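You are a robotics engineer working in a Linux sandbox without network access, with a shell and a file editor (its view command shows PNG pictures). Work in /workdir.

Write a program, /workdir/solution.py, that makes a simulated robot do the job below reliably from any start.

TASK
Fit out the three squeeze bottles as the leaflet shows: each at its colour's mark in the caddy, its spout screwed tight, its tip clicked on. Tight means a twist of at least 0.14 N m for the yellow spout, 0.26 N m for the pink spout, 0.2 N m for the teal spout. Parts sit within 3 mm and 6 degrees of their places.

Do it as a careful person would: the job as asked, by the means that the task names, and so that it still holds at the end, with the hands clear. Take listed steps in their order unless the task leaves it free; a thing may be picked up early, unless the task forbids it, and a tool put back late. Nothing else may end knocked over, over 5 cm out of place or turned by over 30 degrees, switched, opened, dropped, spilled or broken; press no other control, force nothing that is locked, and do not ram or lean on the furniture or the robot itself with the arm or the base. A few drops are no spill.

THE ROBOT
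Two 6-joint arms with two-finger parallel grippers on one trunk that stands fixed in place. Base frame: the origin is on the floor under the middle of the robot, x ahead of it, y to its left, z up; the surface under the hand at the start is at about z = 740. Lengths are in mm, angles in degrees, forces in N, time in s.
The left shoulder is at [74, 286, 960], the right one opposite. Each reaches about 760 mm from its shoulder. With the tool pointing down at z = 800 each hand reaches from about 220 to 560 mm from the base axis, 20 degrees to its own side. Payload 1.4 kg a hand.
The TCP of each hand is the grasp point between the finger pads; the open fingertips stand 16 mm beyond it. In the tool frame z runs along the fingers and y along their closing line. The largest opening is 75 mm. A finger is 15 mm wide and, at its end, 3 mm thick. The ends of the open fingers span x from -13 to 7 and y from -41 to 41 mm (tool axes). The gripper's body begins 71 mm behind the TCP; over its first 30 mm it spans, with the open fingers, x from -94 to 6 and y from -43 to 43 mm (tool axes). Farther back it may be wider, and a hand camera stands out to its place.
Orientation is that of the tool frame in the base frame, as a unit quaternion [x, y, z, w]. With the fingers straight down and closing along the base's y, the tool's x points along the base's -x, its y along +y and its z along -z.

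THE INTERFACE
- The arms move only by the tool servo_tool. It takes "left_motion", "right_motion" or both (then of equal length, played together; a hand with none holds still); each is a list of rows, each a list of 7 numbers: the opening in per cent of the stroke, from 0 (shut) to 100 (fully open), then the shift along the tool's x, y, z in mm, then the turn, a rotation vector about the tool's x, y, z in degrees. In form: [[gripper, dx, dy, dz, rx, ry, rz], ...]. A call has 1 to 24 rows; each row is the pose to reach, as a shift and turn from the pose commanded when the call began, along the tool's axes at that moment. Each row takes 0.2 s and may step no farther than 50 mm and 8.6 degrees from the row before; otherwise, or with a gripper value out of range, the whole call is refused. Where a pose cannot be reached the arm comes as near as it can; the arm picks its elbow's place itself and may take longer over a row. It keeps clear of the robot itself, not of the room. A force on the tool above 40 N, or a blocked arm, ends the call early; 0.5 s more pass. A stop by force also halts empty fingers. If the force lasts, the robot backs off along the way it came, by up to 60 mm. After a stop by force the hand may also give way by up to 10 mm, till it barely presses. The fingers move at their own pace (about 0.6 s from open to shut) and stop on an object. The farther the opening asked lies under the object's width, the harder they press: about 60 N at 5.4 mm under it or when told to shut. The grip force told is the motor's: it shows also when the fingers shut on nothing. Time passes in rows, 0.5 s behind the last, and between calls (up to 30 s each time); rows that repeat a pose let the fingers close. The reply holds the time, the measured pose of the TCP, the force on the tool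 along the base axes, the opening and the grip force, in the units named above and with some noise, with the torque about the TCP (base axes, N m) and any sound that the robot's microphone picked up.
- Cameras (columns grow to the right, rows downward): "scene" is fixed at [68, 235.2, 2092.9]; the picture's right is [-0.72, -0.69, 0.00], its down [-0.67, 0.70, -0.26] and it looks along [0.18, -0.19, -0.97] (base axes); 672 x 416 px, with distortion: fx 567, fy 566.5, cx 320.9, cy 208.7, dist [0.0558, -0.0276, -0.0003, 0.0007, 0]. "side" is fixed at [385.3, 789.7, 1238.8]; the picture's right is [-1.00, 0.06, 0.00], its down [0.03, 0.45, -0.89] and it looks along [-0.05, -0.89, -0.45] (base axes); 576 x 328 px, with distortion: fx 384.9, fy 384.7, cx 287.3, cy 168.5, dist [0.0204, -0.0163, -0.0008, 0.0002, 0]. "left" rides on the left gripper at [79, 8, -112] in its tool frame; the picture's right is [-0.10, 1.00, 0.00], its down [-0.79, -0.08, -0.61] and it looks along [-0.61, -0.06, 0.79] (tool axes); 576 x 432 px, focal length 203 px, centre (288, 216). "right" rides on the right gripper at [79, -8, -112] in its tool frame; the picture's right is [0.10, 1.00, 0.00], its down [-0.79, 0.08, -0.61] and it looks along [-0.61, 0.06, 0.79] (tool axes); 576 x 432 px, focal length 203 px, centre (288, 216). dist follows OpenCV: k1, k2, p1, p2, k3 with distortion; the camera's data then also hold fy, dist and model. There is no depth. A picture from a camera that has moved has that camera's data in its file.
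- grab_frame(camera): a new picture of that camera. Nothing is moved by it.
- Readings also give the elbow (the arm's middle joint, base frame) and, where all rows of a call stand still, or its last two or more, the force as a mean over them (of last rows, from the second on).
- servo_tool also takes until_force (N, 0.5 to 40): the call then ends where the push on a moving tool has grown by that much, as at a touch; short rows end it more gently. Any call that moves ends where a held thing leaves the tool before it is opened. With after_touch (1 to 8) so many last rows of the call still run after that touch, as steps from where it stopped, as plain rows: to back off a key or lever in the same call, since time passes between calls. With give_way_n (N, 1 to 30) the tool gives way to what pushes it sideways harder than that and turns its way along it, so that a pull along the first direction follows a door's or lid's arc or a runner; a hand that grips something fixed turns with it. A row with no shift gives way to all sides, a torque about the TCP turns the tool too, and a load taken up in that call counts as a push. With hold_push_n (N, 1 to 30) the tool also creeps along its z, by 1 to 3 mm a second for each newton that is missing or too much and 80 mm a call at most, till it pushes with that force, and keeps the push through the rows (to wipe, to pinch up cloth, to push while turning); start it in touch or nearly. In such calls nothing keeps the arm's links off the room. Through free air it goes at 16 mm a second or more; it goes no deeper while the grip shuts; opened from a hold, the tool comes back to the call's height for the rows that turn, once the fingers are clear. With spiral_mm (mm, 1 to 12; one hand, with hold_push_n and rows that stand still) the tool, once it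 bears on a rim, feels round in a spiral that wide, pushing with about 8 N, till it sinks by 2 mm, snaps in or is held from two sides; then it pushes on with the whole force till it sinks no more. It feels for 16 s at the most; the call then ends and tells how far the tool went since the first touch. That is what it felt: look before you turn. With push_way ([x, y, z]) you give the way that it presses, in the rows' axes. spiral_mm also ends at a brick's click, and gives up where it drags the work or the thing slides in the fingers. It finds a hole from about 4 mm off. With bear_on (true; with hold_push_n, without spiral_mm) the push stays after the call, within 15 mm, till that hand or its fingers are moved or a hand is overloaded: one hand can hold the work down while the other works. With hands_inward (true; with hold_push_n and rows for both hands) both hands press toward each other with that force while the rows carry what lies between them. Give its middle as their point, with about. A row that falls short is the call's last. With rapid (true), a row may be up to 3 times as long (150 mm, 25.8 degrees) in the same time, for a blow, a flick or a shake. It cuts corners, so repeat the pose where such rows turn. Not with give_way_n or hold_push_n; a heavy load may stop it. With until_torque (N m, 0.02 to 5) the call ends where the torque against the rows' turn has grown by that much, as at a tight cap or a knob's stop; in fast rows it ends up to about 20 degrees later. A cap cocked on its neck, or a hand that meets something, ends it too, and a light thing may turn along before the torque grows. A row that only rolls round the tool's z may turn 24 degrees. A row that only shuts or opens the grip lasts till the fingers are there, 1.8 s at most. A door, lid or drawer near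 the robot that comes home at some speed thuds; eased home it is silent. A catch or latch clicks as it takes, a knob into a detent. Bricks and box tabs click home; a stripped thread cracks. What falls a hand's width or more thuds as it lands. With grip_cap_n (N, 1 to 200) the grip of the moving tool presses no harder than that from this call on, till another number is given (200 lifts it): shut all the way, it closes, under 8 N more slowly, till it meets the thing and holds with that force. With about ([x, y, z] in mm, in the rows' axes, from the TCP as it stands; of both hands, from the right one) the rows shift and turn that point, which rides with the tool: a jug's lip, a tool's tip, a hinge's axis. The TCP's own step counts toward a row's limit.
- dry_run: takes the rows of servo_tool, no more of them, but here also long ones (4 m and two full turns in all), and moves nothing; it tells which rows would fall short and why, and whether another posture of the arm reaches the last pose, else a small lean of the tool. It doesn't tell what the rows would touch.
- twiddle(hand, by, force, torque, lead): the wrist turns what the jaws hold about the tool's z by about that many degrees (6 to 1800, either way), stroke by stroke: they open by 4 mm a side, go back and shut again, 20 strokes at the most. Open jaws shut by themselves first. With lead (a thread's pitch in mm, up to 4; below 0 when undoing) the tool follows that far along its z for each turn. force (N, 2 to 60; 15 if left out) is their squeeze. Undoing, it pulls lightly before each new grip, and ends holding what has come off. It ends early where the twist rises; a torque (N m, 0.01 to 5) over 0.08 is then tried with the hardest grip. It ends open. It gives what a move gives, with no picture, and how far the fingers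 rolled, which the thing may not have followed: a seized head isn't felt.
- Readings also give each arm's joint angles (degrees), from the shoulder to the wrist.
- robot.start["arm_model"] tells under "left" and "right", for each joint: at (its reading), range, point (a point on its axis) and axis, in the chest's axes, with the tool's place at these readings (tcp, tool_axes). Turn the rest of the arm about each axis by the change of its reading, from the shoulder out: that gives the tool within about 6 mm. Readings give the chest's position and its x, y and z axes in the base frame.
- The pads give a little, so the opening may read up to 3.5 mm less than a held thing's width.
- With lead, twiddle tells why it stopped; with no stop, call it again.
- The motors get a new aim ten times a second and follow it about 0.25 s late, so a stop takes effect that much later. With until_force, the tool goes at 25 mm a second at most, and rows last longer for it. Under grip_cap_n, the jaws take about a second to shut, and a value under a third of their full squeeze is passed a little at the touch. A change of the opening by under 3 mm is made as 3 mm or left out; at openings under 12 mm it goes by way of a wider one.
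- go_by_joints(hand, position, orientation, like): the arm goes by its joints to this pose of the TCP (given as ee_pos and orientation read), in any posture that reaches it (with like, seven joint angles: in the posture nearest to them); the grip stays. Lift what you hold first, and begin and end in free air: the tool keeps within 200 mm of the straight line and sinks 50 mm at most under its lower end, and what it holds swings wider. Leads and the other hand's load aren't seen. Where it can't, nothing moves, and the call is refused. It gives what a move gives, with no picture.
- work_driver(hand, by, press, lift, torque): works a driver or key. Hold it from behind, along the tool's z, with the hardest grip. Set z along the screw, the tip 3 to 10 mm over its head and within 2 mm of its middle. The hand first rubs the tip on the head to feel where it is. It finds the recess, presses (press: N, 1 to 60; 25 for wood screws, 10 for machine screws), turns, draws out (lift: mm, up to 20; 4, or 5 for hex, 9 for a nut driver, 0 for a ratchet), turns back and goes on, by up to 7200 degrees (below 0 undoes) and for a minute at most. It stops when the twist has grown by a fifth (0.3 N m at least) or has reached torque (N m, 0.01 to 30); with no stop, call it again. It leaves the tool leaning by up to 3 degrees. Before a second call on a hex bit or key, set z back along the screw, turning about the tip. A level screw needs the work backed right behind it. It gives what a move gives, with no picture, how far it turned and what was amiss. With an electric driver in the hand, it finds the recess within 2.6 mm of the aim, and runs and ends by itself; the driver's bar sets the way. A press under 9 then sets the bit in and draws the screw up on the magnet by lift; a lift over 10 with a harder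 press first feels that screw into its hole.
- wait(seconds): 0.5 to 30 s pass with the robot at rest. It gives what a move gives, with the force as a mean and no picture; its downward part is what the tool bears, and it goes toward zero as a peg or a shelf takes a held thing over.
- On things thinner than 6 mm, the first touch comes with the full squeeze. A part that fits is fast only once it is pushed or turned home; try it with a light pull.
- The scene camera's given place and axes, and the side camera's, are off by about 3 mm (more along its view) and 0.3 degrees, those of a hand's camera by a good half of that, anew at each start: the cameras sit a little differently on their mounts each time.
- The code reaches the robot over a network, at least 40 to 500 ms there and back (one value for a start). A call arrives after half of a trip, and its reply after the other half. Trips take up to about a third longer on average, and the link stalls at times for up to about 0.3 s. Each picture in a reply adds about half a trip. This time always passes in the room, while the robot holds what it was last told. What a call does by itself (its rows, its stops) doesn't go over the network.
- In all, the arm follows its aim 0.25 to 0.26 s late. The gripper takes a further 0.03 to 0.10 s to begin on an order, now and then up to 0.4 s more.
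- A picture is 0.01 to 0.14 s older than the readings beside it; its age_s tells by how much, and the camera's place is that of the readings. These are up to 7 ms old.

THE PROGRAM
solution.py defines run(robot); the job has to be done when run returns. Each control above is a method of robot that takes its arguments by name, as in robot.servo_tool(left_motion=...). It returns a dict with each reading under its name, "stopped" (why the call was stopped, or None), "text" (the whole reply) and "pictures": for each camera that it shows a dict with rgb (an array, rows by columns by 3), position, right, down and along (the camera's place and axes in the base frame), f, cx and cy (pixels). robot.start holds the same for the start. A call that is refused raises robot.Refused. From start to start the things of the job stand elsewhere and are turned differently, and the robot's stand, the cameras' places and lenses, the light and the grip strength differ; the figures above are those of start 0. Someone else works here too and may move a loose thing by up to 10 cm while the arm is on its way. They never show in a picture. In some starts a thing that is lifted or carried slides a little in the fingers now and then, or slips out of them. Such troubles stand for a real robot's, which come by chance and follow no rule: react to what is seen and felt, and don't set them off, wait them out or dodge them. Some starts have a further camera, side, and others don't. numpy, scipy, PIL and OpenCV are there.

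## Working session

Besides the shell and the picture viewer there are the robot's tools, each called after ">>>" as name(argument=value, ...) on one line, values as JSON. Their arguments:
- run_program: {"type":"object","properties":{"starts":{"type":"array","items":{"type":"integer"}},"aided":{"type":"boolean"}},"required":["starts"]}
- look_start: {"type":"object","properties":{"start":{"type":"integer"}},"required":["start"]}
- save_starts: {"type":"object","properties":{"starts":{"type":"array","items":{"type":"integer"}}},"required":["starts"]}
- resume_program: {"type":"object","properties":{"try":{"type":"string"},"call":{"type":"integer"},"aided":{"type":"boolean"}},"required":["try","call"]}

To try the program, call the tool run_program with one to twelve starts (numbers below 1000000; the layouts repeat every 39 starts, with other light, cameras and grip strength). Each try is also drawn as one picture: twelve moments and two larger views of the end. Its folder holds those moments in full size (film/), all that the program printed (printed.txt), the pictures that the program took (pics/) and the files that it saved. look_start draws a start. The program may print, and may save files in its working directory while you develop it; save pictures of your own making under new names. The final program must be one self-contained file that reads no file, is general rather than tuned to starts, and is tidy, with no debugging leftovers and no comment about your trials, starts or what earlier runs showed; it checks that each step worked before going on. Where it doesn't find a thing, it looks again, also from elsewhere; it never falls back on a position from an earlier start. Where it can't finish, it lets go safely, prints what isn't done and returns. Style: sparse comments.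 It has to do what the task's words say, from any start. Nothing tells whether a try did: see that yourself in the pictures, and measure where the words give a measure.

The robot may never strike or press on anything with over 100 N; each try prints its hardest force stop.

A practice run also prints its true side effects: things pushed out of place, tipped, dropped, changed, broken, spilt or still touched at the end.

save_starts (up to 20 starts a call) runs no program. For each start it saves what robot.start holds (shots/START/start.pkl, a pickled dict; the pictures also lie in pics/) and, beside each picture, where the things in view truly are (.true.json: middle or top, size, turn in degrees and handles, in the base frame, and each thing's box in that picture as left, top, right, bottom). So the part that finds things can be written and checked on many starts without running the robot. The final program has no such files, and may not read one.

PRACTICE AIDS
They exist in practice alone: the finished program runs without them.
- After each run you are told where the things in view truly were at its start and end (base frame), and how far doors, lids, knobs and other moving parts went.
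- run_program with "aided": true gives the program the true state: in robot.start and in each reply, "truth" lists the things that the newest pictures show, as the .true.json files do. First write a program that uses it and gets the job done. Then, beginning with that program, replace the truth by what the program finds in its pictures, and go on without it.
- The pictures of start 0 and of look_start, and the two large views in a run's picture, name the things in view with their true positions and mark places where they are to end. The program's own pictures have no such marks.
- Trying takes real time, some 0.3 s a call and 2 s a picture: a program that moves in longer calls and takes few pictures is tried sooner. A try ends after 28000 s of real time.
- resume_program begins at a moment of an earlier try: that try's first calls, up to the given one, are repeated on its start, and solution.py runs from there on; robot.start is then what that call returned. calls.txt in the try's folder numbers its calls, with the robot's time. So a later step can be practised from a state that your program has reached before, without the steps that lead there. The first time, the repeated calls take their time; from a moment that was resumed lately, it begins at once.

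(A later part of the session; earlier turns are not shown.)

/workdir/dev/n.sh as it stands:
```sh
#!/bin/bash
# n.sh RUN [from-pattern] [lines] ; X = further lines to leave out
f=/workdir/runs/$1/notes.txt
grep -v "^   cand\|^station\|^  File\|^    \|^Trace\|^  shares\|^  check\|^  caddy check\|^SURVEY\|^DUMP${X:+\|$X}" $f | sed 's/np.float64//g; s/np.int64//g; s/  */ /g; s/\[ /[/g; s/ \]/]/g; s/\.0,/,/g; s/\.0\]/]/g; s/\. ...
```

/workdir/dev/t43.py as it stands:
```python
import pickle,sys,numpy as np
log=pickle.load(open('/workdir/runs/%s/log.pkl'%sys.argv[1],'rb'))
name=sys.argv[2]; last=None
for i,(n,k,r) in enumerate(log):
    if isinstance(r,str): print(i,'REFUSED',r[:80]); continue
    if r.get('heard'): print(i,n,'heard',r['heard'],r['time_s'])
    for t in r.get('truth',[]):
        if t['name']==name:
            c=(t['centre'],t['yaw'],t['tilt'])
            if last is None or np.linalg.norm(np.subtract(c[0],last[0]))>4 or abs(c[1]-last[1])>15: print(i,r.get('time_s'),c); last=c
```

View /workdir/runs/032_start108/film.png

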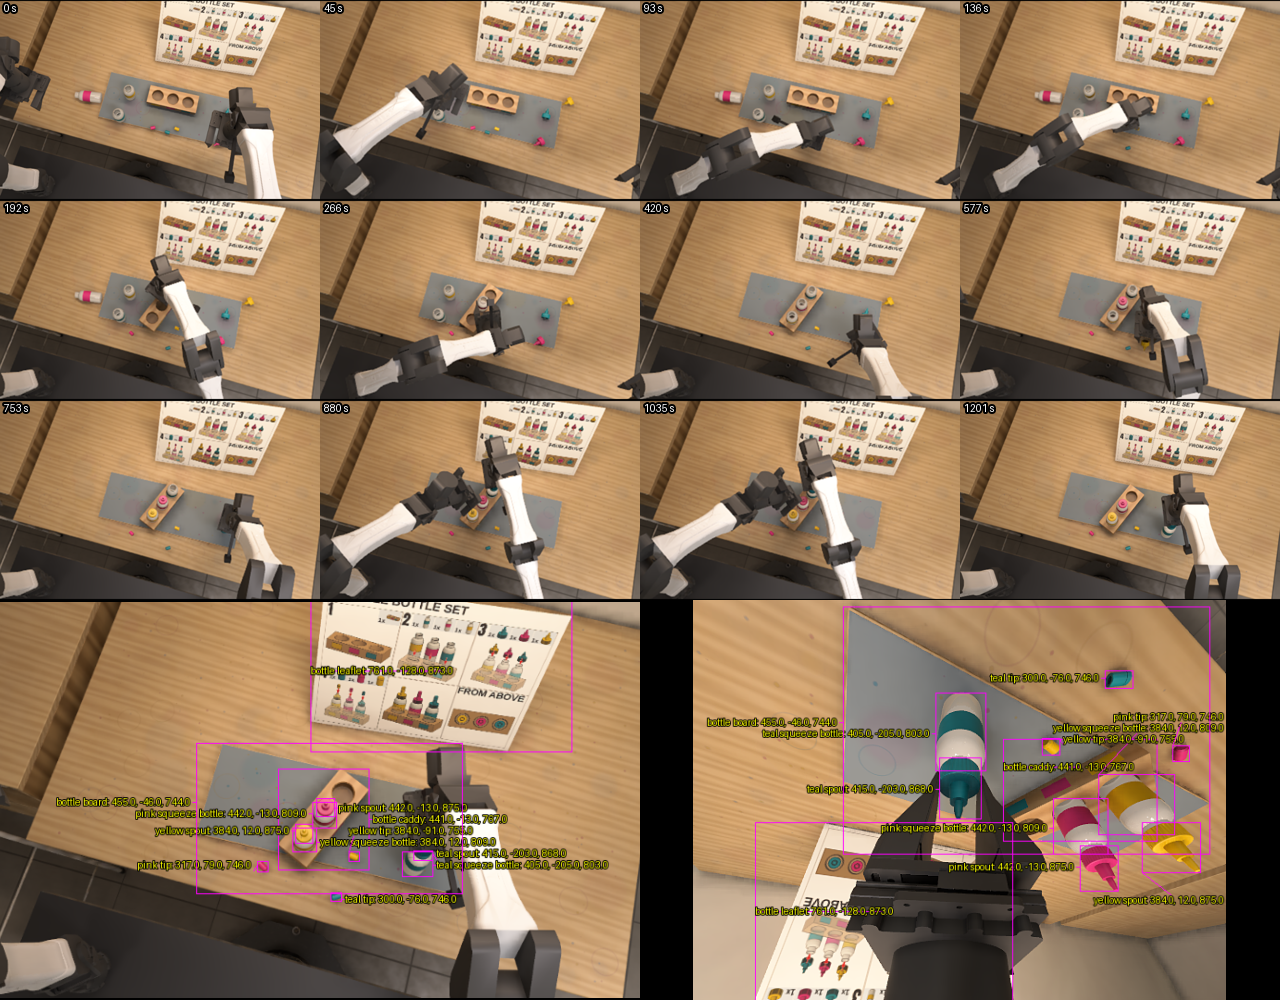

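```bash
cd /workdir/dev && X="^ *under\|^held\|^caddy foll\|^ *depth" W=200 ./n.sh 032_start108 "left 1.62" 70; python t43.py 032_start108 "teal spout" | tail -40 | cut -c1-160
```

```text
put tspout slant 0 left 1.62 [5 1.4] true [513, -33, 875] y-157 t1 true [512, -35, 810] y-161 t1
pulled [-0 0.1] true [512, -35, 810] y-161 t1 true [512, -33, 875] y-157 t1
 over 0.34 [-1.1 -0.4 0.5] 0.43 tilt 7.88 [2.7 2.4 97.7] true [512, -33, 875] y-157 t1 true [512, -35, 810] y-161 t1 call 467
 off 14.36 7.81 1.65
 over 0.38 [-3.3 -1.1 0.7] 3.80 tilt 12.53 [-0.6 0.1 108.1] true [511, -35, 884] y-153 t1 true [511, -36, 819] y-158 t1 call 477
 off 4.95 12.35 5.88
 over 0.39 [-0.2 1.2 -1.6] 1.50 tilt 13.79 [-1.2 0.5 104.2] true [519, -31, 879] y-155 t2 true [520, -32, 814] y-160 t2 call 487
 off 8.64 13.61 3.45
 over 0.41 [-0.2 -3.2 -1.9] 8.28 tilt 9.47 [-0.2 1.1 99.8] true [519, -35, 877] y-154 t3 true [520, -38, 812] y-158 t3 call 497
 off 12.45 9.44 1.82
 dipped 7.92 [2.3 2.1]
 over 0.43 [-0.9 0.8 3] 4.94 tilt 10.22 [16.4 -1.1 108] true [525, -39, 883] y-160 t6 true [509, -35, 809] y-158 t0 call 506
put tspout slant 0 left 11.48 [16.4 -1.1] true [525, -39, 883] y-160 t6 true [509, -35, 809] y-158 t0
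pulled [-0.1 -0.6] true [509, -35, 809] y-158 t0 true [525, -39, 883] y-160 t6
 over 0.41 [2 0.5 -3.5] 3.08 tilt 14.18 [18.5 -0.4 106.3] true [525, -39, 883] y-160 t6 true [509, -35, 809] y-158 t0 call 512
 off 19.54 14.08 1.50
 over 0.44 [2 0.4 -0.1] 2.77 tilt 4.96 [-2 3.2 105.8] true [503, -33, 883] y-155 t3 true [509, -37, 809] y-157 t0 call 522
 off 6.89 4.92 1.37
 over 0.45 [-1.6 -1.6 2] 2.62 tilt 5.32 [-4.1 1 107.2] true [506, -34, 884] y-155 t3 true [511, -35, 810] y-158 t2 call 532
 off 6.20 5.29 8.75
 over 0.15 [-0.3 -0.2 2.7] 2.44 tilt 7.33 [-0.5 1.6 108.7] true [509, -38, 883] y-159 t3 true [510, -36, 809] y-159 t0 call 542
 off 6.15 5.69 1.03
 dipped 13.79 [2.8 1.8]
 over 0.30 [-1.6 0.4 0.8] 2.92 tilt 7.60 [-0.1 -1.5 110.3] true [509, -40, 883] y-157 t3 true [510, -36, 809] y-157 t0 call 551
put tspout slant 0 left 13.85 [-0.1 -1.5] true [509, -40, 883] y-157 t3 true [510, -36, 809] y-157 t0
pulled [-0 -0.1] true [510, -36, 809] y-157 t0 true [509, -40, 883] y-157 t3
 over 0.53 [1 1.5 -2.7] 1.48 tilt 7.75 [0.6 -1.9 105.5] true [509, -40, 883] y-157 t2 true [510, -36, 809] y-157 t0 call 558
 off 7.53 7.68 2.19
 over 0.44 [-0.6 -2.3 0.6] 2.67 tilt 5.65 [-1.3 -1.5 106.7] true [507, -38, 884] y-159 t4 true [510, -34, 810] y-157 t0 call 568
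 off 6.81 5.62 2.30
 over 0.41 [1.3 0.8 -0.9] 1.43 tilt 11.36 [5.7 6.2 114] true [513, -33, 891] y-156 t4 true [509, -35, 809] y-155 t0 call 578
 off 6.67 11.28 2.66
 over 0.15 [-2 -1.1 -0.7] 2.92 tilt 15.81 [6.4 5.5 140.8] true [506, -32, 911] y-155 t2 true [506, -29, 846] y-152 t2 call 588
STOPPED stopped in row 4 (right hand): the force on the tool passed its limit at 40 N (the readings are from after the stop); the commanded pose is now the measured one []
TROUBLE the right arm was stopped call 588 settle
pulled [-0.1 -0] true [499, -37, 810] y-154 t2 true [501, -37, 875] y-156 t2
STOPPED stopped in row 16 (right hand): the force on the tool passed its limit at 42 N (the readings are from after the stop); the commanded pose is now the measured one []
TROUBLE the right arm was stopped call 597 line
STOPPED stopped in row 9 (right hand): the force on the tool passed its limit at 43 N (the readings are from after the stop); the commanded pose is now the measured one []
TROUBLE the right arm was stopped call 601 pass_through
STOPPED stopped in row 8 (right hand): the force on the tool passed its limit at 45 N (the readings are from after the stop); the commanded pose is now the measured one []
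TROUBLE the right arm was stopped call 605 pass_through
STOPPED stopped in row 4 (right hand): the force on the tool passed its limit at 40 N (the readings are from after the stop); the commanded pose is now the measured one []
TROUBLE the right arm was stopped call 609 pass_through
STOPPED stopped in row 8 (right hand): the force on the tool passed its limit at 44 N (the readings are from after the stop); the commanded pose is now the measured one []
480 960.1 ([521.0, -29.0, 883.0], -153.0, 2)
484 969.6 ([519.0, -31.0, 879.0], -155.0, 2)
487 973.7 ([528.0, -27.0, 881.0], -153.0, 3)
488 975.5 ([519.0, -35.0, 875.0], -155.0, 3)
497 992.7 ([524.0, -44.0, 888.0], -156.0, 4)
499 996.4 ([527.0, -40.0, 879.0], -158.0, 6)
500 998.0 ([516.0, -44.0, 882.0], -160.0, 6)
501 999.6 ([526.0, -38.0, 893.0], -160.0, 7)
502 1002.4 ([525.0, -39.0, 883.0], -160.0, 6)
512 1016.7 ([501.0, -32.0, 893.0], -160.0, 2)
513 1018.5 ([508.0, -31.0, 883.0], -157.0, 1)
519 1030.2 ([504.0, -33.0, 883.0], -155.0, 2)
524 1038.5 ([510.0, -32.0, 901.0], -153.0, 1)
525 1040.2 ([503.0, -36.0, 884.0], -153.0, 4)
532 1053.5 ([511.0, -34.0, 884.0], -155.0, 3)
533 1055.2 ([507.0, -40.0, 884.0], -157.0, 3)
535 1058.4 ([514.0, -36.0, 898.0], -158.0, 2)
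536 1059.8 ([510.0, -38.0, 884.0], -159.0, 3)
538 None ([511.0, -37.0, 889.0], -159.0, 2)
539 1068.0 ([509.0, -38.0, 883.0], -159.0, 3)
546 1078.3 ([508.0, -40.0, 887.0], -157.0, 3)
547 1080.8 ([511.0, -39.0, 883.0], -157.0, 2)
560 1099.4 ([507.0, -39.0, 885.0], -161.0, 3)
569 1115.3 ([511.0, -33.0, 885.0], -158.0, 4)
572 1119.8 ([513.0, -33.0, 891.0], -156.0, 4)
578 1131.3 ([508.0, -35.0, 875.0], -158.0, 1)
580 1134.4 ([506.0, -36.0, 881.0], -157.0, 1)
582 1137.7 ([508.0, -31.0, 902.0], -155.0, 2)
585 1145.4 ([506.0, -32.0, 911.0], -155.0, 2)
588 1150.1 ([501.0, -37.0, 875.0], -156.0, 2)
594 1164.3 ([447.0, -186.0, 947.0], -162.0, 8)
595 1167.8 ([435.0, -196.0, 867.0], -164.0, 9)
600 1177.4 ([434.0, -196.0, 894.0], -164.0, 8)
601 1179.9 ([423.0, -200.0, 868.0], -163.0, 7)
604 1184.3 ([422.0, -200.0, 889.0], -163.0, 7)
605 1187.5 ([420.0, -201.0, 868.0], -163.0, 8)
608 1191.9 ([420.0, -201.0, 889.0], -163.0, 8)
609 1193.6 ([418.0, -202.0, 868.0], -163.0, 9)
612 1198.0 ([419.0, -202.0, 888.0], -163.0, 9)
613 1201.0 ([415.0, -203.0, 868.0], -163.0, 9)
```

```bash
cd /workdir/dev && cat t56.py t57.py | head -40; python t56.py 032_start108 370 480 right | cut -c1-200 | awk 'NR%3==0' | head -50
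```

```text
from sv import *
L=pickle.load(open(f'/workdir/runs/{sys.argv[1]}/log.pkl','rb'));a,b=int(sys.argv[2]),int(sys.argv[3]);h=sys.argv[4]
aim=rd(L[0][2],h)
for i,(n,k,r) in enumerate(L):
    if isinstance(r,str) or i>b: continue
    if n=='go_by_joints' and k['hand']==h: aim=pose(Rotation.from_quat(k['orientation']).as_matrix(),k['position'])
    if h+'_motion' in k:
        aim=aim@row(np.array(k[h+'_motion'][-1]))
        if i>=a:
            f=lambda T:' '.join('%6.1f'%x for x in np.degrees(ik(h,T))[:4]) if ik(h,T) is not None else 'None'
            print(i,len(k[h+'_motion']),'aim',f(aim),'| is',f(rd(r,h)),'|',aim[:3,3].round().astype(int),rd(r,h)[:3,3].round().astype(int),r[h+'_wrist_force'])
from sv import *
# believed against true places of a part and the caddy, at each picture
run_,a,b,name=sys.argv[1],int(sys.argv[2]),int(sys.argv[3]),sys.argv[4]
L=pickle.load(open(f'/workdir/runs/{run_}/log.pkl','rb'));bd=next(t for t in L[0][2]['truth'] if t['name']=='bottle board');tr={}
for i,(n,k,r) in enumerate(L[:b]):
    if isinstance(r,str): continue
    tr.update({t['name']:t for t in r.get('truth',[])})
    if i<a or n!='grab_frame': continue
    st=r['_state'];B=st['places']['board'];G=pose(rz(rad(bd['yaw'])),bd['centre']);G=G if G[:3,0]@B[:3,0]>0 else G@pose(rz(np.pi),[0,0,0]);G=G@inv(B)
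    T=st['parts'].get(name);t=tr[name.replace('bottle','squeeze bottle')];C=G@st['places']['caddy'];c=tr['bottle caddy']
    print(i,k['camera'][0],'part err',T is not None and (apply(G@T,UP*globals()[name.split()[1].upper()].length/2)-t['centre']).round(1),'tilt %.1f/%d'%(angle(T[:3,2],UP) if T is not None else -1,t['tilt']),'caddy err',(C[:3,3]-c['centre']).round(1),'yaw %.1f'%((bearing(C[:3,0])-c['yaw']+90)%180-90),'tilt %.1f'%angle(C[:3,2],UP))
378 3 aim   31.5   61.9  -60.2  -18.5 | is   31.4   62.3  -60.3  -18.5 | [510 -25 894] [510 -26 892] [4.0, 2.6, 3.6]
381 3 aim   31.3   61.4  -59.1  -20.1 | is   31.3   62.1  -59.9  -19.4 | [513 -23 895] [512 -24 892] [3.0, 2.0, 1.1]
389 3 aim   31.3   62.1  -60.3  -18.6 | is   31.3   62.1  -60.8  -18.9 | [511 -27 893] [514 -26 896] [-1.8, -2.0, -0.9]
397 4 aim   29.1   63.8  -63.7  -19.0 | is   29.4   63.7  -64.6  -18.7 | [523 -26 895] [524 -23 901] [-3.8, -2.0, -0.6]
400 4 aim   29.6   64.0  -64.1  -16.9 | is   29.7   64.5  -66.8  -16.0 | [515 -28 893] [518 -25 902] [-2.9, -1.6, -1.0]
408 4 aim   31.8   64.8  -65.7  -17.4 | is   31.7   65.9  -67.7  -16.3 | [519 -22 895] [519 -22 893] [2.6, 2.0, 3.0]
411 3 aim   31.7   66.2  -68.9  -15.4 | is   31.7   66.3  -68.6  -15.4 | [519 -23 896] [518 -22 894] [-5.2, -2.7, 0.7]
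423 3 aim   31.7   67.2  -71.2  -14.4 | is   31.6   67.5  -71.0  -14.1 | [519 -21 897] [518 -22 894] [-4.5, -3.2, -1.5]
426 4 aim None | is   31.7   66.3  -70.4  -15.2 | [523 -20 901] [522 -20 902] [-2.9, -0.9, -0.6]
434 4 aim None | is   30.2   66.8  -70.0  -15.6 | [520 -27 881] [523 -23 896] [-2.4, -0.8, 2.0]
442 4 aim None | is None | [515 -26 892] [515 -26 886] [0.4, 0.6, 0.7]
445 4 aim   30.1   68.8  -70.8  -12.3 | is   30.1   66.2  -70.2  -14.3 | [511 -30 881] [519 -24 902] [-3.7, -1.5, 3.7]
453 4 aim None | is   31.6   67.3  -71.0  -13.6 | [518 -19 909] [516 -22 895] [-0.9, -1.7, -0.9]
456 4 aim   31.5   66.3  -69.2  -16.5 | is   31.5   65.2  -67.7  -16.1 | [523 -19 897] [519 -22 900] [-2.2, -1.5, 0.2]
468 4 aim None | is None | [522 -22 917] [520 -21 901] [1.0, 0.5, -0.8]
471 3 aim None | is None | [520 -24 904] [519 -22 895] [0.8, -0.4, -0.1]
479 3 aim None | is None | [529 -18 904] [512 -27 877] [-1.2, 1.0, -1.4]
```

```bash
cd /workdir/dev && cat src/a_geometry.py src/h_plan.py
```

```text
"""Fits out three squeeze bottles: bottles into the caddy, spouts screwed on, tips clicked on."""
import collections
import copy
import functools
import itertools

import cv2
import numpy as np
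from scipy.spatial.transform import Rotation

rad, norm = np.radians, np.linalg.norm

# ---------------------------------------------------------------- geometry

UP = np.array([0.0, 0.0, 1.0])
DOWN = np.diag([-1.0, 1.0, -1.0])


def unit(v):
    return v / norm(v)


def cross(a, b):
    return a[..., [1, 2, 0]] * b[..., [2, 0, 1]] - a[..., [2, 0, 1]] * b[..., [1, 2, 0]]


def rot(v):
    t = norm(v)
    if t < 1e-12:
        return np.eye(3)
    k = np.array([[0, -v[2], v[1]], [v[2], 0, -v[0]], [-v[1], v[0], 0]]) / t
    return np.eye(3) + np.sin(t) * k + (1 - np.cos(t)) * k @ k


def rotvec(R):
    return Rotation.from_matrix(R).as_rotvec()


def rx(a):
    c, s = np.cos(a), np.sin(a)
    return np.array([[1, 0, 0], [0, c, -s], [0, s, c]])


def ry(a):
    c, s = np.cos(a), np.sin(a)
    return np.array([[c, 0, s], [0, 1, 0], [-s, 0, c]])


def rz(a):
    c, s = np.cos(a), np.sin(a)
    return np.array([[c, -s, 0], [s, c, 0], [0, 0, 1]])


def pose(R, p):
    T = np.eye(4)
    T[:3, :3], T[:3, 3] = R, p
    return T


def inv(T):
    return pose(T[:3, :3].T, -T[:3, :3].T @ T[:3, 3])


def apply(T, P):
    return np.asarray(P, float) @ T[:3, :3].T + T[:3, 3]


def local(T, P):
    return (P - T[:3, 3]) @ T[:3, :3]


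def shifted(T, d):
    return pose(T[:3, :3], T[:3, 3] + d)


def lifted(T, mm):
    return shifted(T, UP * mm)


def backed(T, mm):
    return shifted(T, -mm * T[:3, 2])


def bearing(v):
    return np.degrees(np.arctan2(v[1], v[0]))


def angle(u, v):
    return np.degrees(np.arccos(np.clip(u @ v, -1, 1)))


def direction(tilt, heading):
    return rz(rad(heading)) @ ry(rad(tilt)) @ UP


def frame(axis):
    """Axes with z along axis and y level."""
    return rz(np.arctan2(axis[1], axis[0])) @ ry(np.arccos(np.clip(axis[2], -1, 1)))


def attitude(heading, lean=0.0):
    """Tool axes: the camera stands behind the heading and sinks with a positive lean."""
    return rz(rad(heading)) @ ry(-rad(lean)) @ DOWN


def circle(n):
    t = np.arange(n) * 2 * np.pi / n
    return np.c_[np.cos(t), np.sin(t), np.zeros(n)]


def rectangle(a, b, z=0.0):
    return np.array([[a, -b, z], [a, b, z], [-a, b, z], [-a, -b, z]], float)


def grid(*axes):
    return np.stack(np.meshgrid(*axes, indexing='ij'), -1).reshape(-1, len(axes)).astype(float)


def box_points(low, high, step):
    P = grid(*[np.linspace(a, b, int((b - a) / step) + 2) for a, b in zip(low, high)])
    return P[((P == low) | (P == high)).any(1)]


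def box_distance(P, T, half):
    q = np.abs(T[:3, :3].T @ P.T - (T[:3, 3] @ T[:3, :3])[:, None]) - half[:, None]
    return np.sqrt((np.maximum(q, 0) ** 2).sum(0)) + np.minimum(q.max(0), 0)


def pierced(start, ends, low, high):
    """Which of the lines from start to the ends run into one of the boxes."""
    with np.errstate(divide='ignore', invalid='ignore'):
        a, b = (low[:, None] - start) / (ends - start), (high[:, None] - start) / (ends - start)
    entry = np.minimum(a, b).max(2)
    return ((entry < np.maximum(a, b).min(2)) & (entry > 0) & (entry < 1)).any(0)


def distances(A, B):
    """From each point of A to each point of B."""
    return np.sqrt(np.abs((A * A) @ np.ones((3, 1)) + (B * B) @ np.ones(3) - 2 * A @ B.T))


# ---------------------------------------------------------------- arm kinematics

SIDE = {'left': 1.0, 'right': -1.0}
UPPER_ARM, FOREARM, WRIST_DROP = 264.0, np.array([245.0, 0.0, 60.0]), 74.0
TCP_FROM_KNUCKLE = np.array([44.0, 0.0, 166.3])
LOW = rad([-148, -88, -88, -178, -88, -118])
HIGH = rad([148, 118, 85, -2, 88, 118])


def arm_base(hand):
    return np.array([60.0, 300.0 * SIDE[hand], 960.0])


def chain(hand, a):
    """A point on each joint's axis, those axes and the tool's pose, for the joint angles a."""
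    R1 = rz(a[0])
    R4 = R1 @ ry(a[1] + a[2] + a[3])
    R5 = R4 @ rx(a[4])
    R = R5 @ rz(a[5]) @ DOWN
    base = arm_base(hand)
    shoulder = base + 20 * R1[:, 0]
    elbow = shoulder + UPPER_ARM * (R1 @ ry(a[1]))[:, 2]
    wrist = elbow + R1 @ ry(a[1] + a[2]) @ FOREARM
    knuckle = wrist - WRIST_DROP * R4[:, 2]
    return (np.array([base, shoulder, elbow, wrist, knuckle, knuckle]),
            np.array([UP, R1[:, 1], R1[:, 1], R1[:, 1], R4[:, 0], R5[:, 2]]),
            pose(R, knuckle + R @ TCP_FROM_KNUCKLE))


def fk(hand, a):
    return chain(hand, a)[2]


def jacobian(hand, a, point):
    origins, axes, _ = chain(hand, a)
    return np.vstack([cross(axes, point - origins).T, axes.T])


def ik(hand, T):
    """Elbow-up joint angles for a tool pose; None where it is too far or too near."""
    w = T[:3, 3] - T[:3, :3] @ TCP_FROM_KNUCKLE - arm_base(hand)
    yaw = np.arctan2(w[1], w[0])
    M = rz(-yaw) @ T[:3, :3] @ DOWN
    pitch = np.arctan2(M[0, 2], M[2, 2])
    r = np.hypot(w[0], w[1]) - 20 + WRIST_DROP * np.sin(pitch)
    z = w[2] + WRIST_DROP * np.cos(pitch)
    d, fore = np.hypot(r, z), norm(FOREARM)
    if not 60 < d < UPPER_ARM + fore - 0.5:
        return None
    upper = np.arctan2(r, z) - np.arccos((UPPER_ARM ** 2 + d * d - fore ** 2) / (2 * UPPER_ARM * d))
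    lower = np.arctan2(FOREARM[2], FOREARM[0]) - np.arctan2(z - UPPER_ARM * np.cos(upper), r - UPPER_ARM * np.sin(upper))
    return np.array([yaw, upper, lower - upper, pitch - lower,
                     np.arcsin(np.clip(-M[1, 2], -1, 1)), np.arctan2(M[1, 0], M[1, 1])])


def leeway(a):
    """Degrees left to the nearest joint limit or to the stretched elbow."""
    if a is None:
        return -90.0
    return np.degrees(min((a - LOW).min(), (HIGH - a).min(), a[2] + rad(62)))



# ---------------------------------------------------------------- planning grasps

# grips: a height on the part's axis, with that point's x and z in the tool's axes; odd_grips: for where those fail
# leans: the tool's leans at which the part may be put in its place
# releases: for each tilt at which it is left to rest, the tilts from which it comes there by itself
# seat, home: how high it sits on the part under it, at first and in the end; entry: how far it goes in till it sits
Handling = collections.namedtuple('Handling', 'grips odd_grips squeeze approach leans releases seat home entry')
HANDLING = {
    BOTTLE: Handling([(66, 0, 4)], [(45, 0, 4), (25, 0, 4), (66, 0, 12), (45, 0, 12), (25, 0, 12)], 25, 58,
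                     range(-70, 61, 10), {0: (0,), 90: (90,)}, 0.0, 0.0, HOLE_DEPTH),
    SPOUT: Handling([(9, 0, 8.5), (10, 0, 11.5)], [(5, 0, 12.5), (13, 0, 12.5)], 60, 48,
                    (-80, -72, -64, -8, 0, 8, 16, 24), {0: (0, 12, 24), 118: (118, 104, 90)}, 96.5, 92.0, 8.5),
    TIP: Handling([(12, 0, 8), (12, 0, 11), (12, 2.5, 12.5), (12, -2.5, 12.5)], [(3, 0, 12.5), (7, 0, 12.5), (16, 0, 12.5)], 30, 32,
                  (-88, -80, -72, -64, -56, -8, 0, 8, 16, 24), {0: (0,), 90: (90, 105, 120)}, 32.0, 30.0, 10.0),
}
ROOM, CLEARANCES = 4.0, (5.0, 1.5, -1.5, -4.5)
FINGERTIPS = np.r_[hand_points('left', 0)[:, 2] > 4, np.zeros(len(BALL_RADII) - 3)]
HAND_CORNERS = np.array([[-92.0, 0, -51], [98, 0, -109]])
Move = collections.namedtuple('Move', 'cost grasp pick place last', defaults=[None, None, None, False])


class Grasp:
    """A way to hold a part; lean is the tool's lean when the part is upright."""

    def __init__(self, arm, shape, lean, grip):
        self.arm, self.shape, self.lean, self.height = arm, shape, lean, grip[0]
        self.point = np.array([grip[1], 0.0, grip[2]])
        self.on_part = pose(attitude(0, lean), UP * self.height) @ pose(np.eye(3), -self.point)
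        self.width = 2 * shape.radius_at(self.height)

    def tool(self, T, spin):
        return T @ pose(rz(rad(spin)), [0, 0, 0]) @ self.on_part


def room_at(world, arm, tools, but, opening, spare=2.0, beside=None):
    """The least room around an arm at these poses; minus infinity where it does not reach one."""
    angles = [arm.solve(T) for T in tools]
    if min(map(leeway, angles)) < spare or np.ptp(angles, axis=0).max() > 1:
        return -np.inf
    return min(world.gap(arm, a, but, opening, beside=beside) for a in angles)


def best_tool(world, grasp, part, T, spins, clear, rise=25.0, spare=4.0):
    """The cost and the tool's pose of the best way to have a grasp on a part at T, or None.

    The open fingers stand clear by so many millimetres a side (their tips may brush things by what that lacks), and the part can rise by so many."""
    arm, options = grasp.arm, []
    for spin in spins:
        tool = grasp.tool(T, spin)
        a = arm.solve(tool) if apply(tool, HAND_CORNERS)[:, 2].min() > TABLE + ROOM else None
        if leeway(a) > spare:
            awkward = (abs(a[4]) + abs(a[5])) / 4 + (angle(-tool[:3, 2], UP) / 60) ** 2 + max(grasp.point[2] - 8, 0) / 12
            options.append((10 / leeway(a) + awkward, a, tool))
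    found, opening = [], grasp.width + 2 * max(clear, 1.5)
    brush = FINGERTIPS * max(1.5 - clear, 0) * (grasp.point[2] > 10)
    for cost, a, tool in sorted(options, key=lambda o: o[0]):
        if len(found) == 4 or any(cost + 0.25 > other for other, _ in found):
            break
        others = backed(tool, HANDLING[grasp.shape].approach), lifted(tool, rise)
        if (world.gaps(arm, a, (part,), opening) + brush).min() > ROOM and room_at(world, arm, others, (part,), opening) > ROOM:
            found.append((cost + 4 / max(world.gap(arm, a, (part, 'floor'), opening + 8), 2), tool))
    return min(found, key=lambda f: f[0], default=None)


def by_cost(options):
    return sorted(filter(None, options), key=lambda option: option[0])


def on_end(T):
    return abs(T[2, 2]) > 0.966


def laid(world, shape, spot, axis):
    """The pose of a part that is set down with its middle over the spot."""
    T = pose(frame(axis), np.r_[spot, 0] - axis * shape.length / 2)
    return lifted(T, world.floor(np.r_[spot, 0][None])[0] - apply(T, shape.cloud)[:, 2].min())


def supported(world, part):
    return part.shape is BOTTLE or world.under(part).on_caddy is not None


def seat_of(world, part):
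    """Where a part sits once it is put in its place, before it is screwed or pushed home."""
    if part.shape is BOTTLE:
        return world.places['caddy'] @ pose(np.eye(3), [HOLES[part.colour], 0, CADDY_HALF[2] - HOLE_DEPTH])
    return lifted(world.under(part).T, HANDLING[part.shape].seat)


def home_of(world, part):
    return lifted(seat_of(world, part), HANDLING[part.shape].home - HANDLING[part.shape].seat)


def free_spots(world, part, hands, count):
    """Level places with room around them, first those near the part and handy for these hands."""
    radius = part.shape.span
    spots = grid(np.arange(235, 620, 15), np.arange(-450, 451, 15), [TABLE + 5])
    beyond = np.abs(local(world.places['board'], spots)[:, :2]) - BOARD_HALF[:2]
    ahead = spots[:, 0] - world.places['board'][0, 3]
    spots = spots[(np.abs(beyond.max(1)) > radius + 8) & (ahead > -SAFE_STRIP) & ((ahead < 0) | (beyond[:, 1] < 0))]
    things = [apply(other.T, other.shape.cloud[::3]) for other in world.parts.values() if other is not part and other.T is not None]
    P = np.vstack([*things, world.reserved, apply(world.places['caddy'], Caddy.cloud)])
    room = np.array([(norm(P[:, :2] - spot[:2], axis=1) - (P[:, 2] - BOARD_TOP).clip(0) / 4).min() for spot in spots])
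    room = np.minimum(room, box_distance(spots, world.places['leaflet'] @ SHEET, SHEET_HALF) - 20) - radius
    spots, room = spots[room > 8, :2], room[room > 8]
    cost = norm(spots - part.middle[:2], axis=1) / 300 + 30 / np.minimum(room, 80)
    for hand in hands:
        cost += ((norm(spots - arm_base(hand)[:2], axis=1) - 350) / 150) ** 2
    chosen = []
    for spot in spots[np.argsort(cost)]:
        if len(chosen) < count and all(norm(spot - other) > 45 for other in chosen):
            chosen.append(spot)
    return chosen


class Planner:
    """Finds moves for a loose part: straight to its place, or to a rest from which it can be gripped anew."""

    def __init__(self, world, part):
        self.world, self.part, self.shape, self.how = world, part, part.shape, HANDLING[part.shape]

    def pick(self, grasp, T, clear=5.0, odd=False):
        rolls = range(-36, 37, 12) if odd else (0, -12, 12)
        spins = range(0, 360, 15) if on_end(T) else [roll + flip for roll in rolls for flip in (0, 180)]
        found = best_tool(self.world, grasp, self.part, pose(frame(T[:3, 2]), T[:3, 3]), spins, clear)
        failures = sum(other.arm is grasp.arm and abs(other.lean - grasp.lean) < 12 for other in self.part.failed)
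        return found and (found[0] + 1.5 * failures, found[1])

    def picks(self, T, clear, odd=False):
        """The grasps by which the part can be taken as it lies at T, each with its cost and the tool's pose."""
        tilt = angle(T[:3, 2], UP)
        leans = sorted(np.arange(-48, 61, 12 if on_end(T) else 6), key=abs)
        grips = self.how.grips + self.how.odd_grips * odd
        for lean, sign, grip, arm in itertools.product(leans, (1, -1), grips, self.world.arms.values()):
            if sign > 0 or not on_end(T):
                grasp = Grasp(arm, self.shape, (lean + sign * tilt + 180) % 360 - 180, grip)
                pick = self.pick(grasp, T, clear, odd)
                if pick:
                    yield Move(pick[0], grasp, pick[1])

    def final(self, grasp):
        """The move that puts the part in its place with this grasp, or None."""
        place = best_tool(self.world, grasp, self.part, seat_of(self.world, self.part), range(0, 360, 10), 4,
                          self.how.entry + 16, 6.0)
        return place and Move(place[0] + max(grasp.lean, 0) / 30, grasp, None, place[1], True)

    def finals(self):
        choices = itertools.product(self.world.arms.values(), self.how.leans, self.how.grips)
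        return by_cost(self.final(Grasp(arm, self.shape, lean, grip)) for arm, lean, grip in choices)

    def direct(self, T):
        best = None
        for move in self.finals:
            pick = (not best or move.cost + 0.5 < best.cost) and self.pick(move.grasp, T)
            if pick and (not best or move.cost + pick[0] < best.cost):
                best = move._replace(cost=move.cost + pick[0], pick=pick[1])
        return best

    def transfer(self, picks, spot, rest, heading):
        """The best move that leaves the part resting at a spot, or None."""
        best = None
        for tilt in self.how.releases[rest]:
            headings = range(0, 360, 30) if tilt != rest == 0 else [heading]
            for T in [laid(self.world, self.shape, spot, direction(tilt, h)) for h in headings]:
                for move in picks:
                    cost = move.cost + abs(tilt - rest) / 20
                    if best and cost + 0.7 > best.cost:
                        break
                    place = best_tool(self.world, move.grasp, self.part, T, (0, 180) if tilt else range(0, 360, 20), 4)
                    if place and (not best or cost + place[0] < best.cost):
                        best = move._replace(cost=cost + place[0], place=place[1])
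        return best

    def detour(self, picks, onward):
        """A move to a free spot; with the planner onward, to one from which that can bring the part to its place."""
        found = []
        hands = [moves[0].grasp.arm.hand for moves in (picks, onward and onward.finals) if moves]
        for rank, spot in enumerate(free_spots(self.world, self.part, hands, 16) if picks else ()):
            for rest in self.how.releases:
                options = []
                for heading in range(0, 360, 30) if rest else [0]:
                    T = laid(self.world, self.shape, spot, direction(rest, heading))
                    then = onward.direct(T) if onward else Move(0.0)
                    if then:
                        options.append((then.cost + rank / 8 + (rest > 0 and self.shape is not TIP), heading))
                for cost, heading in sorted(options):
                    move = self.transfer(picks, spot, rest, heading)
                    if move:
                        found.append(move._replace(cost=move.cost + cost))
                        break
            if len(found) > 2:
                break
        return min(found, key=lambda move: move.cost, default=None)

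    def way_out(self, onward, odd=False):
        """A detour; for a part that is hemmed in, the fingers may have to brush it on their way down."""
        for clear in CLEARANCES:
            picks = by_cost(self.picks(self.part.T, clear, odd))
            move = self.detour(picks, onward) or self.detour(picks, None)
            if move:
                return move
        return None

    def next_move(self, odd):
        return self.finals and (self.direct(self.part.T) or self.way_out(self, odd))

    def amended(self, move, grasp, onward):
        """The rest of a move, for the grasp that the hand has in fact."""
        if abs((grasp.lean - move.grasp.lean + 180) % 360 - 180) < 6:
            return move
        fits = onward is self and np.abs(np.subtract(self.how.leans, grasp.lean)).min() < 6
        held = [Move(0.0, grasp)]
        return fits and self.final(grasp) or self.detour(held, onward) or self.detour(held, None)
```

```bash
cd /workdir/dev && cat hv.py lv3.py; python t57.py 032_start108 358 470 "teal spout" | cut -c1-120 | head -40
```

```text
"""held views: hv.py RUN:call:name ... (first picture at or before call)"""
from sv import *
ims=[];LL={}
for a in sys.argv[1:]:
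    run,i,name=a.split(':');i=int(i);run=run if '_' in run else f'026_start{run}'
    L=LL.setdefault(run,None) or pickle.load(open(f'/workdir/runs/{run}/log.pkl','rb'));LL[run]=L
    while L[i][0]!='grab_frame': i-=1
    name={'y':'yellow','p':'pink','t':'teal'}[name[0]]+' '+{'t':'tip','s':'spout','b':'bottle'}[name[1]]
    s,parts,st=rebuild(L,i,name);p=parts[name]
    T0=L[i-1][2]['_state']['parts'][name]
    im=np.hstack([tile(s,[],p.middle,24,240),tile(s,[(p,p.T)],p.middle,24,240)])
    cv2.putText(im,f'{a} t{p.tilt:.0f} was {angle(T0[:3,2],UP):.0f}',(3,14),0,.5,(0,255,0));ims.append(im)
while len(ims)%3: ims.append(0*ims[0])
cv2.imwrite('/workdir/v1.png',np.vstack([np.hstack(ims[i:i+3]) for i in range(0,len(ims),3)]))
"""loose views at a trouble: lv3.py RUN:call:name"""
from sv import *
def failed_shot(a):
    run,i,name=a.split(':');i=int(i);L=pickle.load(open(f'/workdir/runs/{run}/log.pkl','rb'))
    while L[i][0]!='grab_frame': i-=1
    name={'y':'yellow','p':'pink','t':'teal'}[name[0]]+' '+{'t':'tip','s':'spout','b':'bottle'}[name[1]]
    st=L[i][2]['_state']
    if name not in st['parts']: st['parts'][name]=L[i-1][2]['_state']['parts'][name]
    s,parts,st=rebuild(L,i,name);return s,parts,parts[name],st,L,i
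if __name__=='__main__':
    ims=[]
    for a in sys.argv[1:]:
        s,parts,p,st,L,i=failed_shot(a);h=int(np.clip(p.shape.span*1.7*203/norm(s.eye-p.middle),20,80))
        im=np.hstack([tile(s,[],p.middle,h,220),tile(s,[(p,p.T)],p.middle,h,220)])
        cv2.putText(im,f'{a} f{s.faintest:.1f}',(3,14),0,.5,(0,255,0));ims.append(im)
    while len(ims)%3: ims.append(0*ims[0])
    cv2.imwrite('/workdir/v1.png',np.vstack([np.hstack(ims[i:i+3]) for i in range(0,len(ims),3)]))
359 r part err [ 0.1 -0.8 -0.6] tilt 0.0/0 caddy err [-0.4  0.6 -0.5] yaw 0.3 tilt 0.0
361 r part err [ 0.3 -0.8 -0.5] tilt 0.0/0 caddy err [-0.4  0.6 -0.5] yaw 0.3 tilt 0.0
363 r part err [ 0.2 -0.7 -0.6] tilt 0.0/0 caddy err [-0.3  0.5 -0.5] yaw 0.3 tilt 0.0
367 r part err [ 0.5  0.3 -1.4] tilt 5.6/0 caddy err [-0.3  0.5 -0.5] yaw 0.2 tilt 0.0
371 r part err [-1.   1.3  0.4] tilt 7.7/0 caddy err [-0.3  0.5 -0.5] yaw 0.2 tilt 0.0
373 l part err [-1.7  0.2  0.2] tilt 7.5/0 caddy err [-0.3  0.5 -0.5] yaw 0.2 tilt 0.0
376 l part err [2.8 1.2 0.2] tilt 7.1/0 caddy err [-0.2  0.5 -0.5] yaw 0.2 tilt 0.0
382 r part err [ 2.5  1.5 -1.6] tilt 4.3/2 caddy err [-0.2  0.4 -0.5] yaw 0.1 tilt 0.0
383 l part err [ 2.5  1.5 -1.6] tilt 4.3/2 caddy err [-0.2  0.5 -0.5] yaw 0.1 tilt 0.0
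386 l part err [-0.5  0.6  0.5] tilt 4.5/2 caddy err [-0.2  0.4 -0.5] yaw 0.1 tilt 0.0
392 r part err [ 0.5  1.3 -0.5] tilt 5.9/3 caddy err [-0.2  0.5 -0.5] yaw 0.1 tilt 0.0
393 l part err [ 0.5  1.3 -0.5] tilt 5.9/3 caddy err [-0.2  0.5 -0.5] yaw 0.1 tilt 0.0
396 l part err [-0.6  1.6  2.1] tilt 5.2/3 caddy err [-0.2  0.5 -0.5] yaw 0.1 tilt 0.0
402 r part err [0.8 3.8 0.6] tilt 4.9/4 caddy err [ 3.3  2.5 -0.5] yaw -0.3 tilt 0.0
403 l part err [0.8 3.3 0.8] tilt 4.9/4 caddy err [ 0.3  2.6 -0.5] yaw -0.2 tilt 0.0
406 l part err [-0.2  1.2 -0.4] tilt 8.1/4 caddy err [ 0.2  1.2 -0.5] yaw -0.3 tilt 0.0
413 r part err [0.4 3.  0.4] tilt 6.1/2 caddy err [ 1.1  3.3 -0.5] yaw -0.4 tilt 0.0
414 l part err [1.1 2.3 0.7] tilt 3.3/2 caddy err [ 0.5  2.4 -0.5] yaw -0.5 tilt 0.0
415 l part err [1.1 2.1 0.8] tilt 3.3/2 caddy err [ 0.4  2.2 -0.5] yaw -0.5 tilt 0.0
416 r part err [1.  2.1 0.9] tilt 3.3/2 caddy err [ 0.4  2.2 -0.5] yaw -0.5 tilt 0.0
417 r part err [0.9 2.3 1.2] tilt 2.6/2 caddy err [ 0.4  2.3 -0.5] yaw -0.5 tilt 0.0
418 l part err [0.9 2.2 1.2] tilt 2.6/2 caddy err [ 0.4  2.2 -0.5] yaw -0.5 tilt 0.0
421 l part err [0.6 1.7 2. ] tilt 3.1/2 caddy err [-0.3  2.1 -0.5] yaw -0.5 tilt 0.0
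427 r part err [1.1 0.8 0.9] tilt 8.6/2 caddy err [-0.2  2.1 -0.5] yaw -0.5 tilt 0.0
428 l part err [1.1 0.8 1.8] tilt 8.6/2 caddy err [-0.2  2.1 -0.5] yaw -0.5 tilt 0.0
431 l part err [1.  1.7 2.5] tilt 10.1/2 caddy err [-0.2  1.7 -0.5] yaw -0.5 tilt 0.0
437 r part err [-0.2  0.2  2. ] tilt 10.3/3 caddy err [-0.2  1.8 -0.5] yaw -0.5 tilt 0.0
438 l part err [-0.2  0.2  2. ] tilt 10.3/3 caddy err [-0.2  1.8 -0.5] yaw -0.5 tilt 0.0
441 l part err [ 2.6  1.5 -0.7] tilt 8.9/3 caddy err [ 0.8  1.8 -0.5] yaw -0.5 tilt 0.0
447 r part err [ 3.7  1.9 -2.9] tilt 9.7/3 caddy err [ 0.8  1.8 -0.5] yaw -0.5 tilt 0.0
448 l part err [ 4.7  2.9 -1.9] tilt 9.7/3 caddy err [ 0.8  1.8 -0.5] yaw -0.5 tilt 0.0
451 l part err [2.1 2.8 1.1] tilt 5.1/3 caddy err [ 0.8  1.7 -0.5] yaw -0.5 tilt 0.0
458 r part err [0.7 1.  0.7] tilt 5.0/1 caddy err [ 0.7  1.4 -0.5] yaw -0.8 tilt 0.0
459 l part err [ 2.2 -0.3  0.3] tilt 9.2/1 caddy err [ 0.5  0.9 -0.5] yaw -0.8 tilt 0.0
460 l part err [ 3.2 -0.4  0.4] tilt 9.2/1 caddy err [ 0.4  0.8 -0.5] yaw -0.8 tilt 0.0
461 r part err [ 3.2 -0.3  0.3] tilt 9.2/1 caddy err [ 0.4  0.9 -0.5] yaw -0.8 tilt 0.0
462 r part err [ 2.2  0.6 -0.3] tilt 8.3/1 caddy err [ 0.5  0.9 -0.5] yaw -0.8 tilt 0.0
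463 l part err [ 2.2  0.6 -0.3] tilt 8.3/1 caddy err [ 0.4  0.9 -0.5] yaw -0.8 tilt 0.0
466 l part err [1.2 0.3 0. ] tilt 7.9/1 caddy err [ 0.2  1.  -0.5] yaw -0.8 tilt 0.0
```

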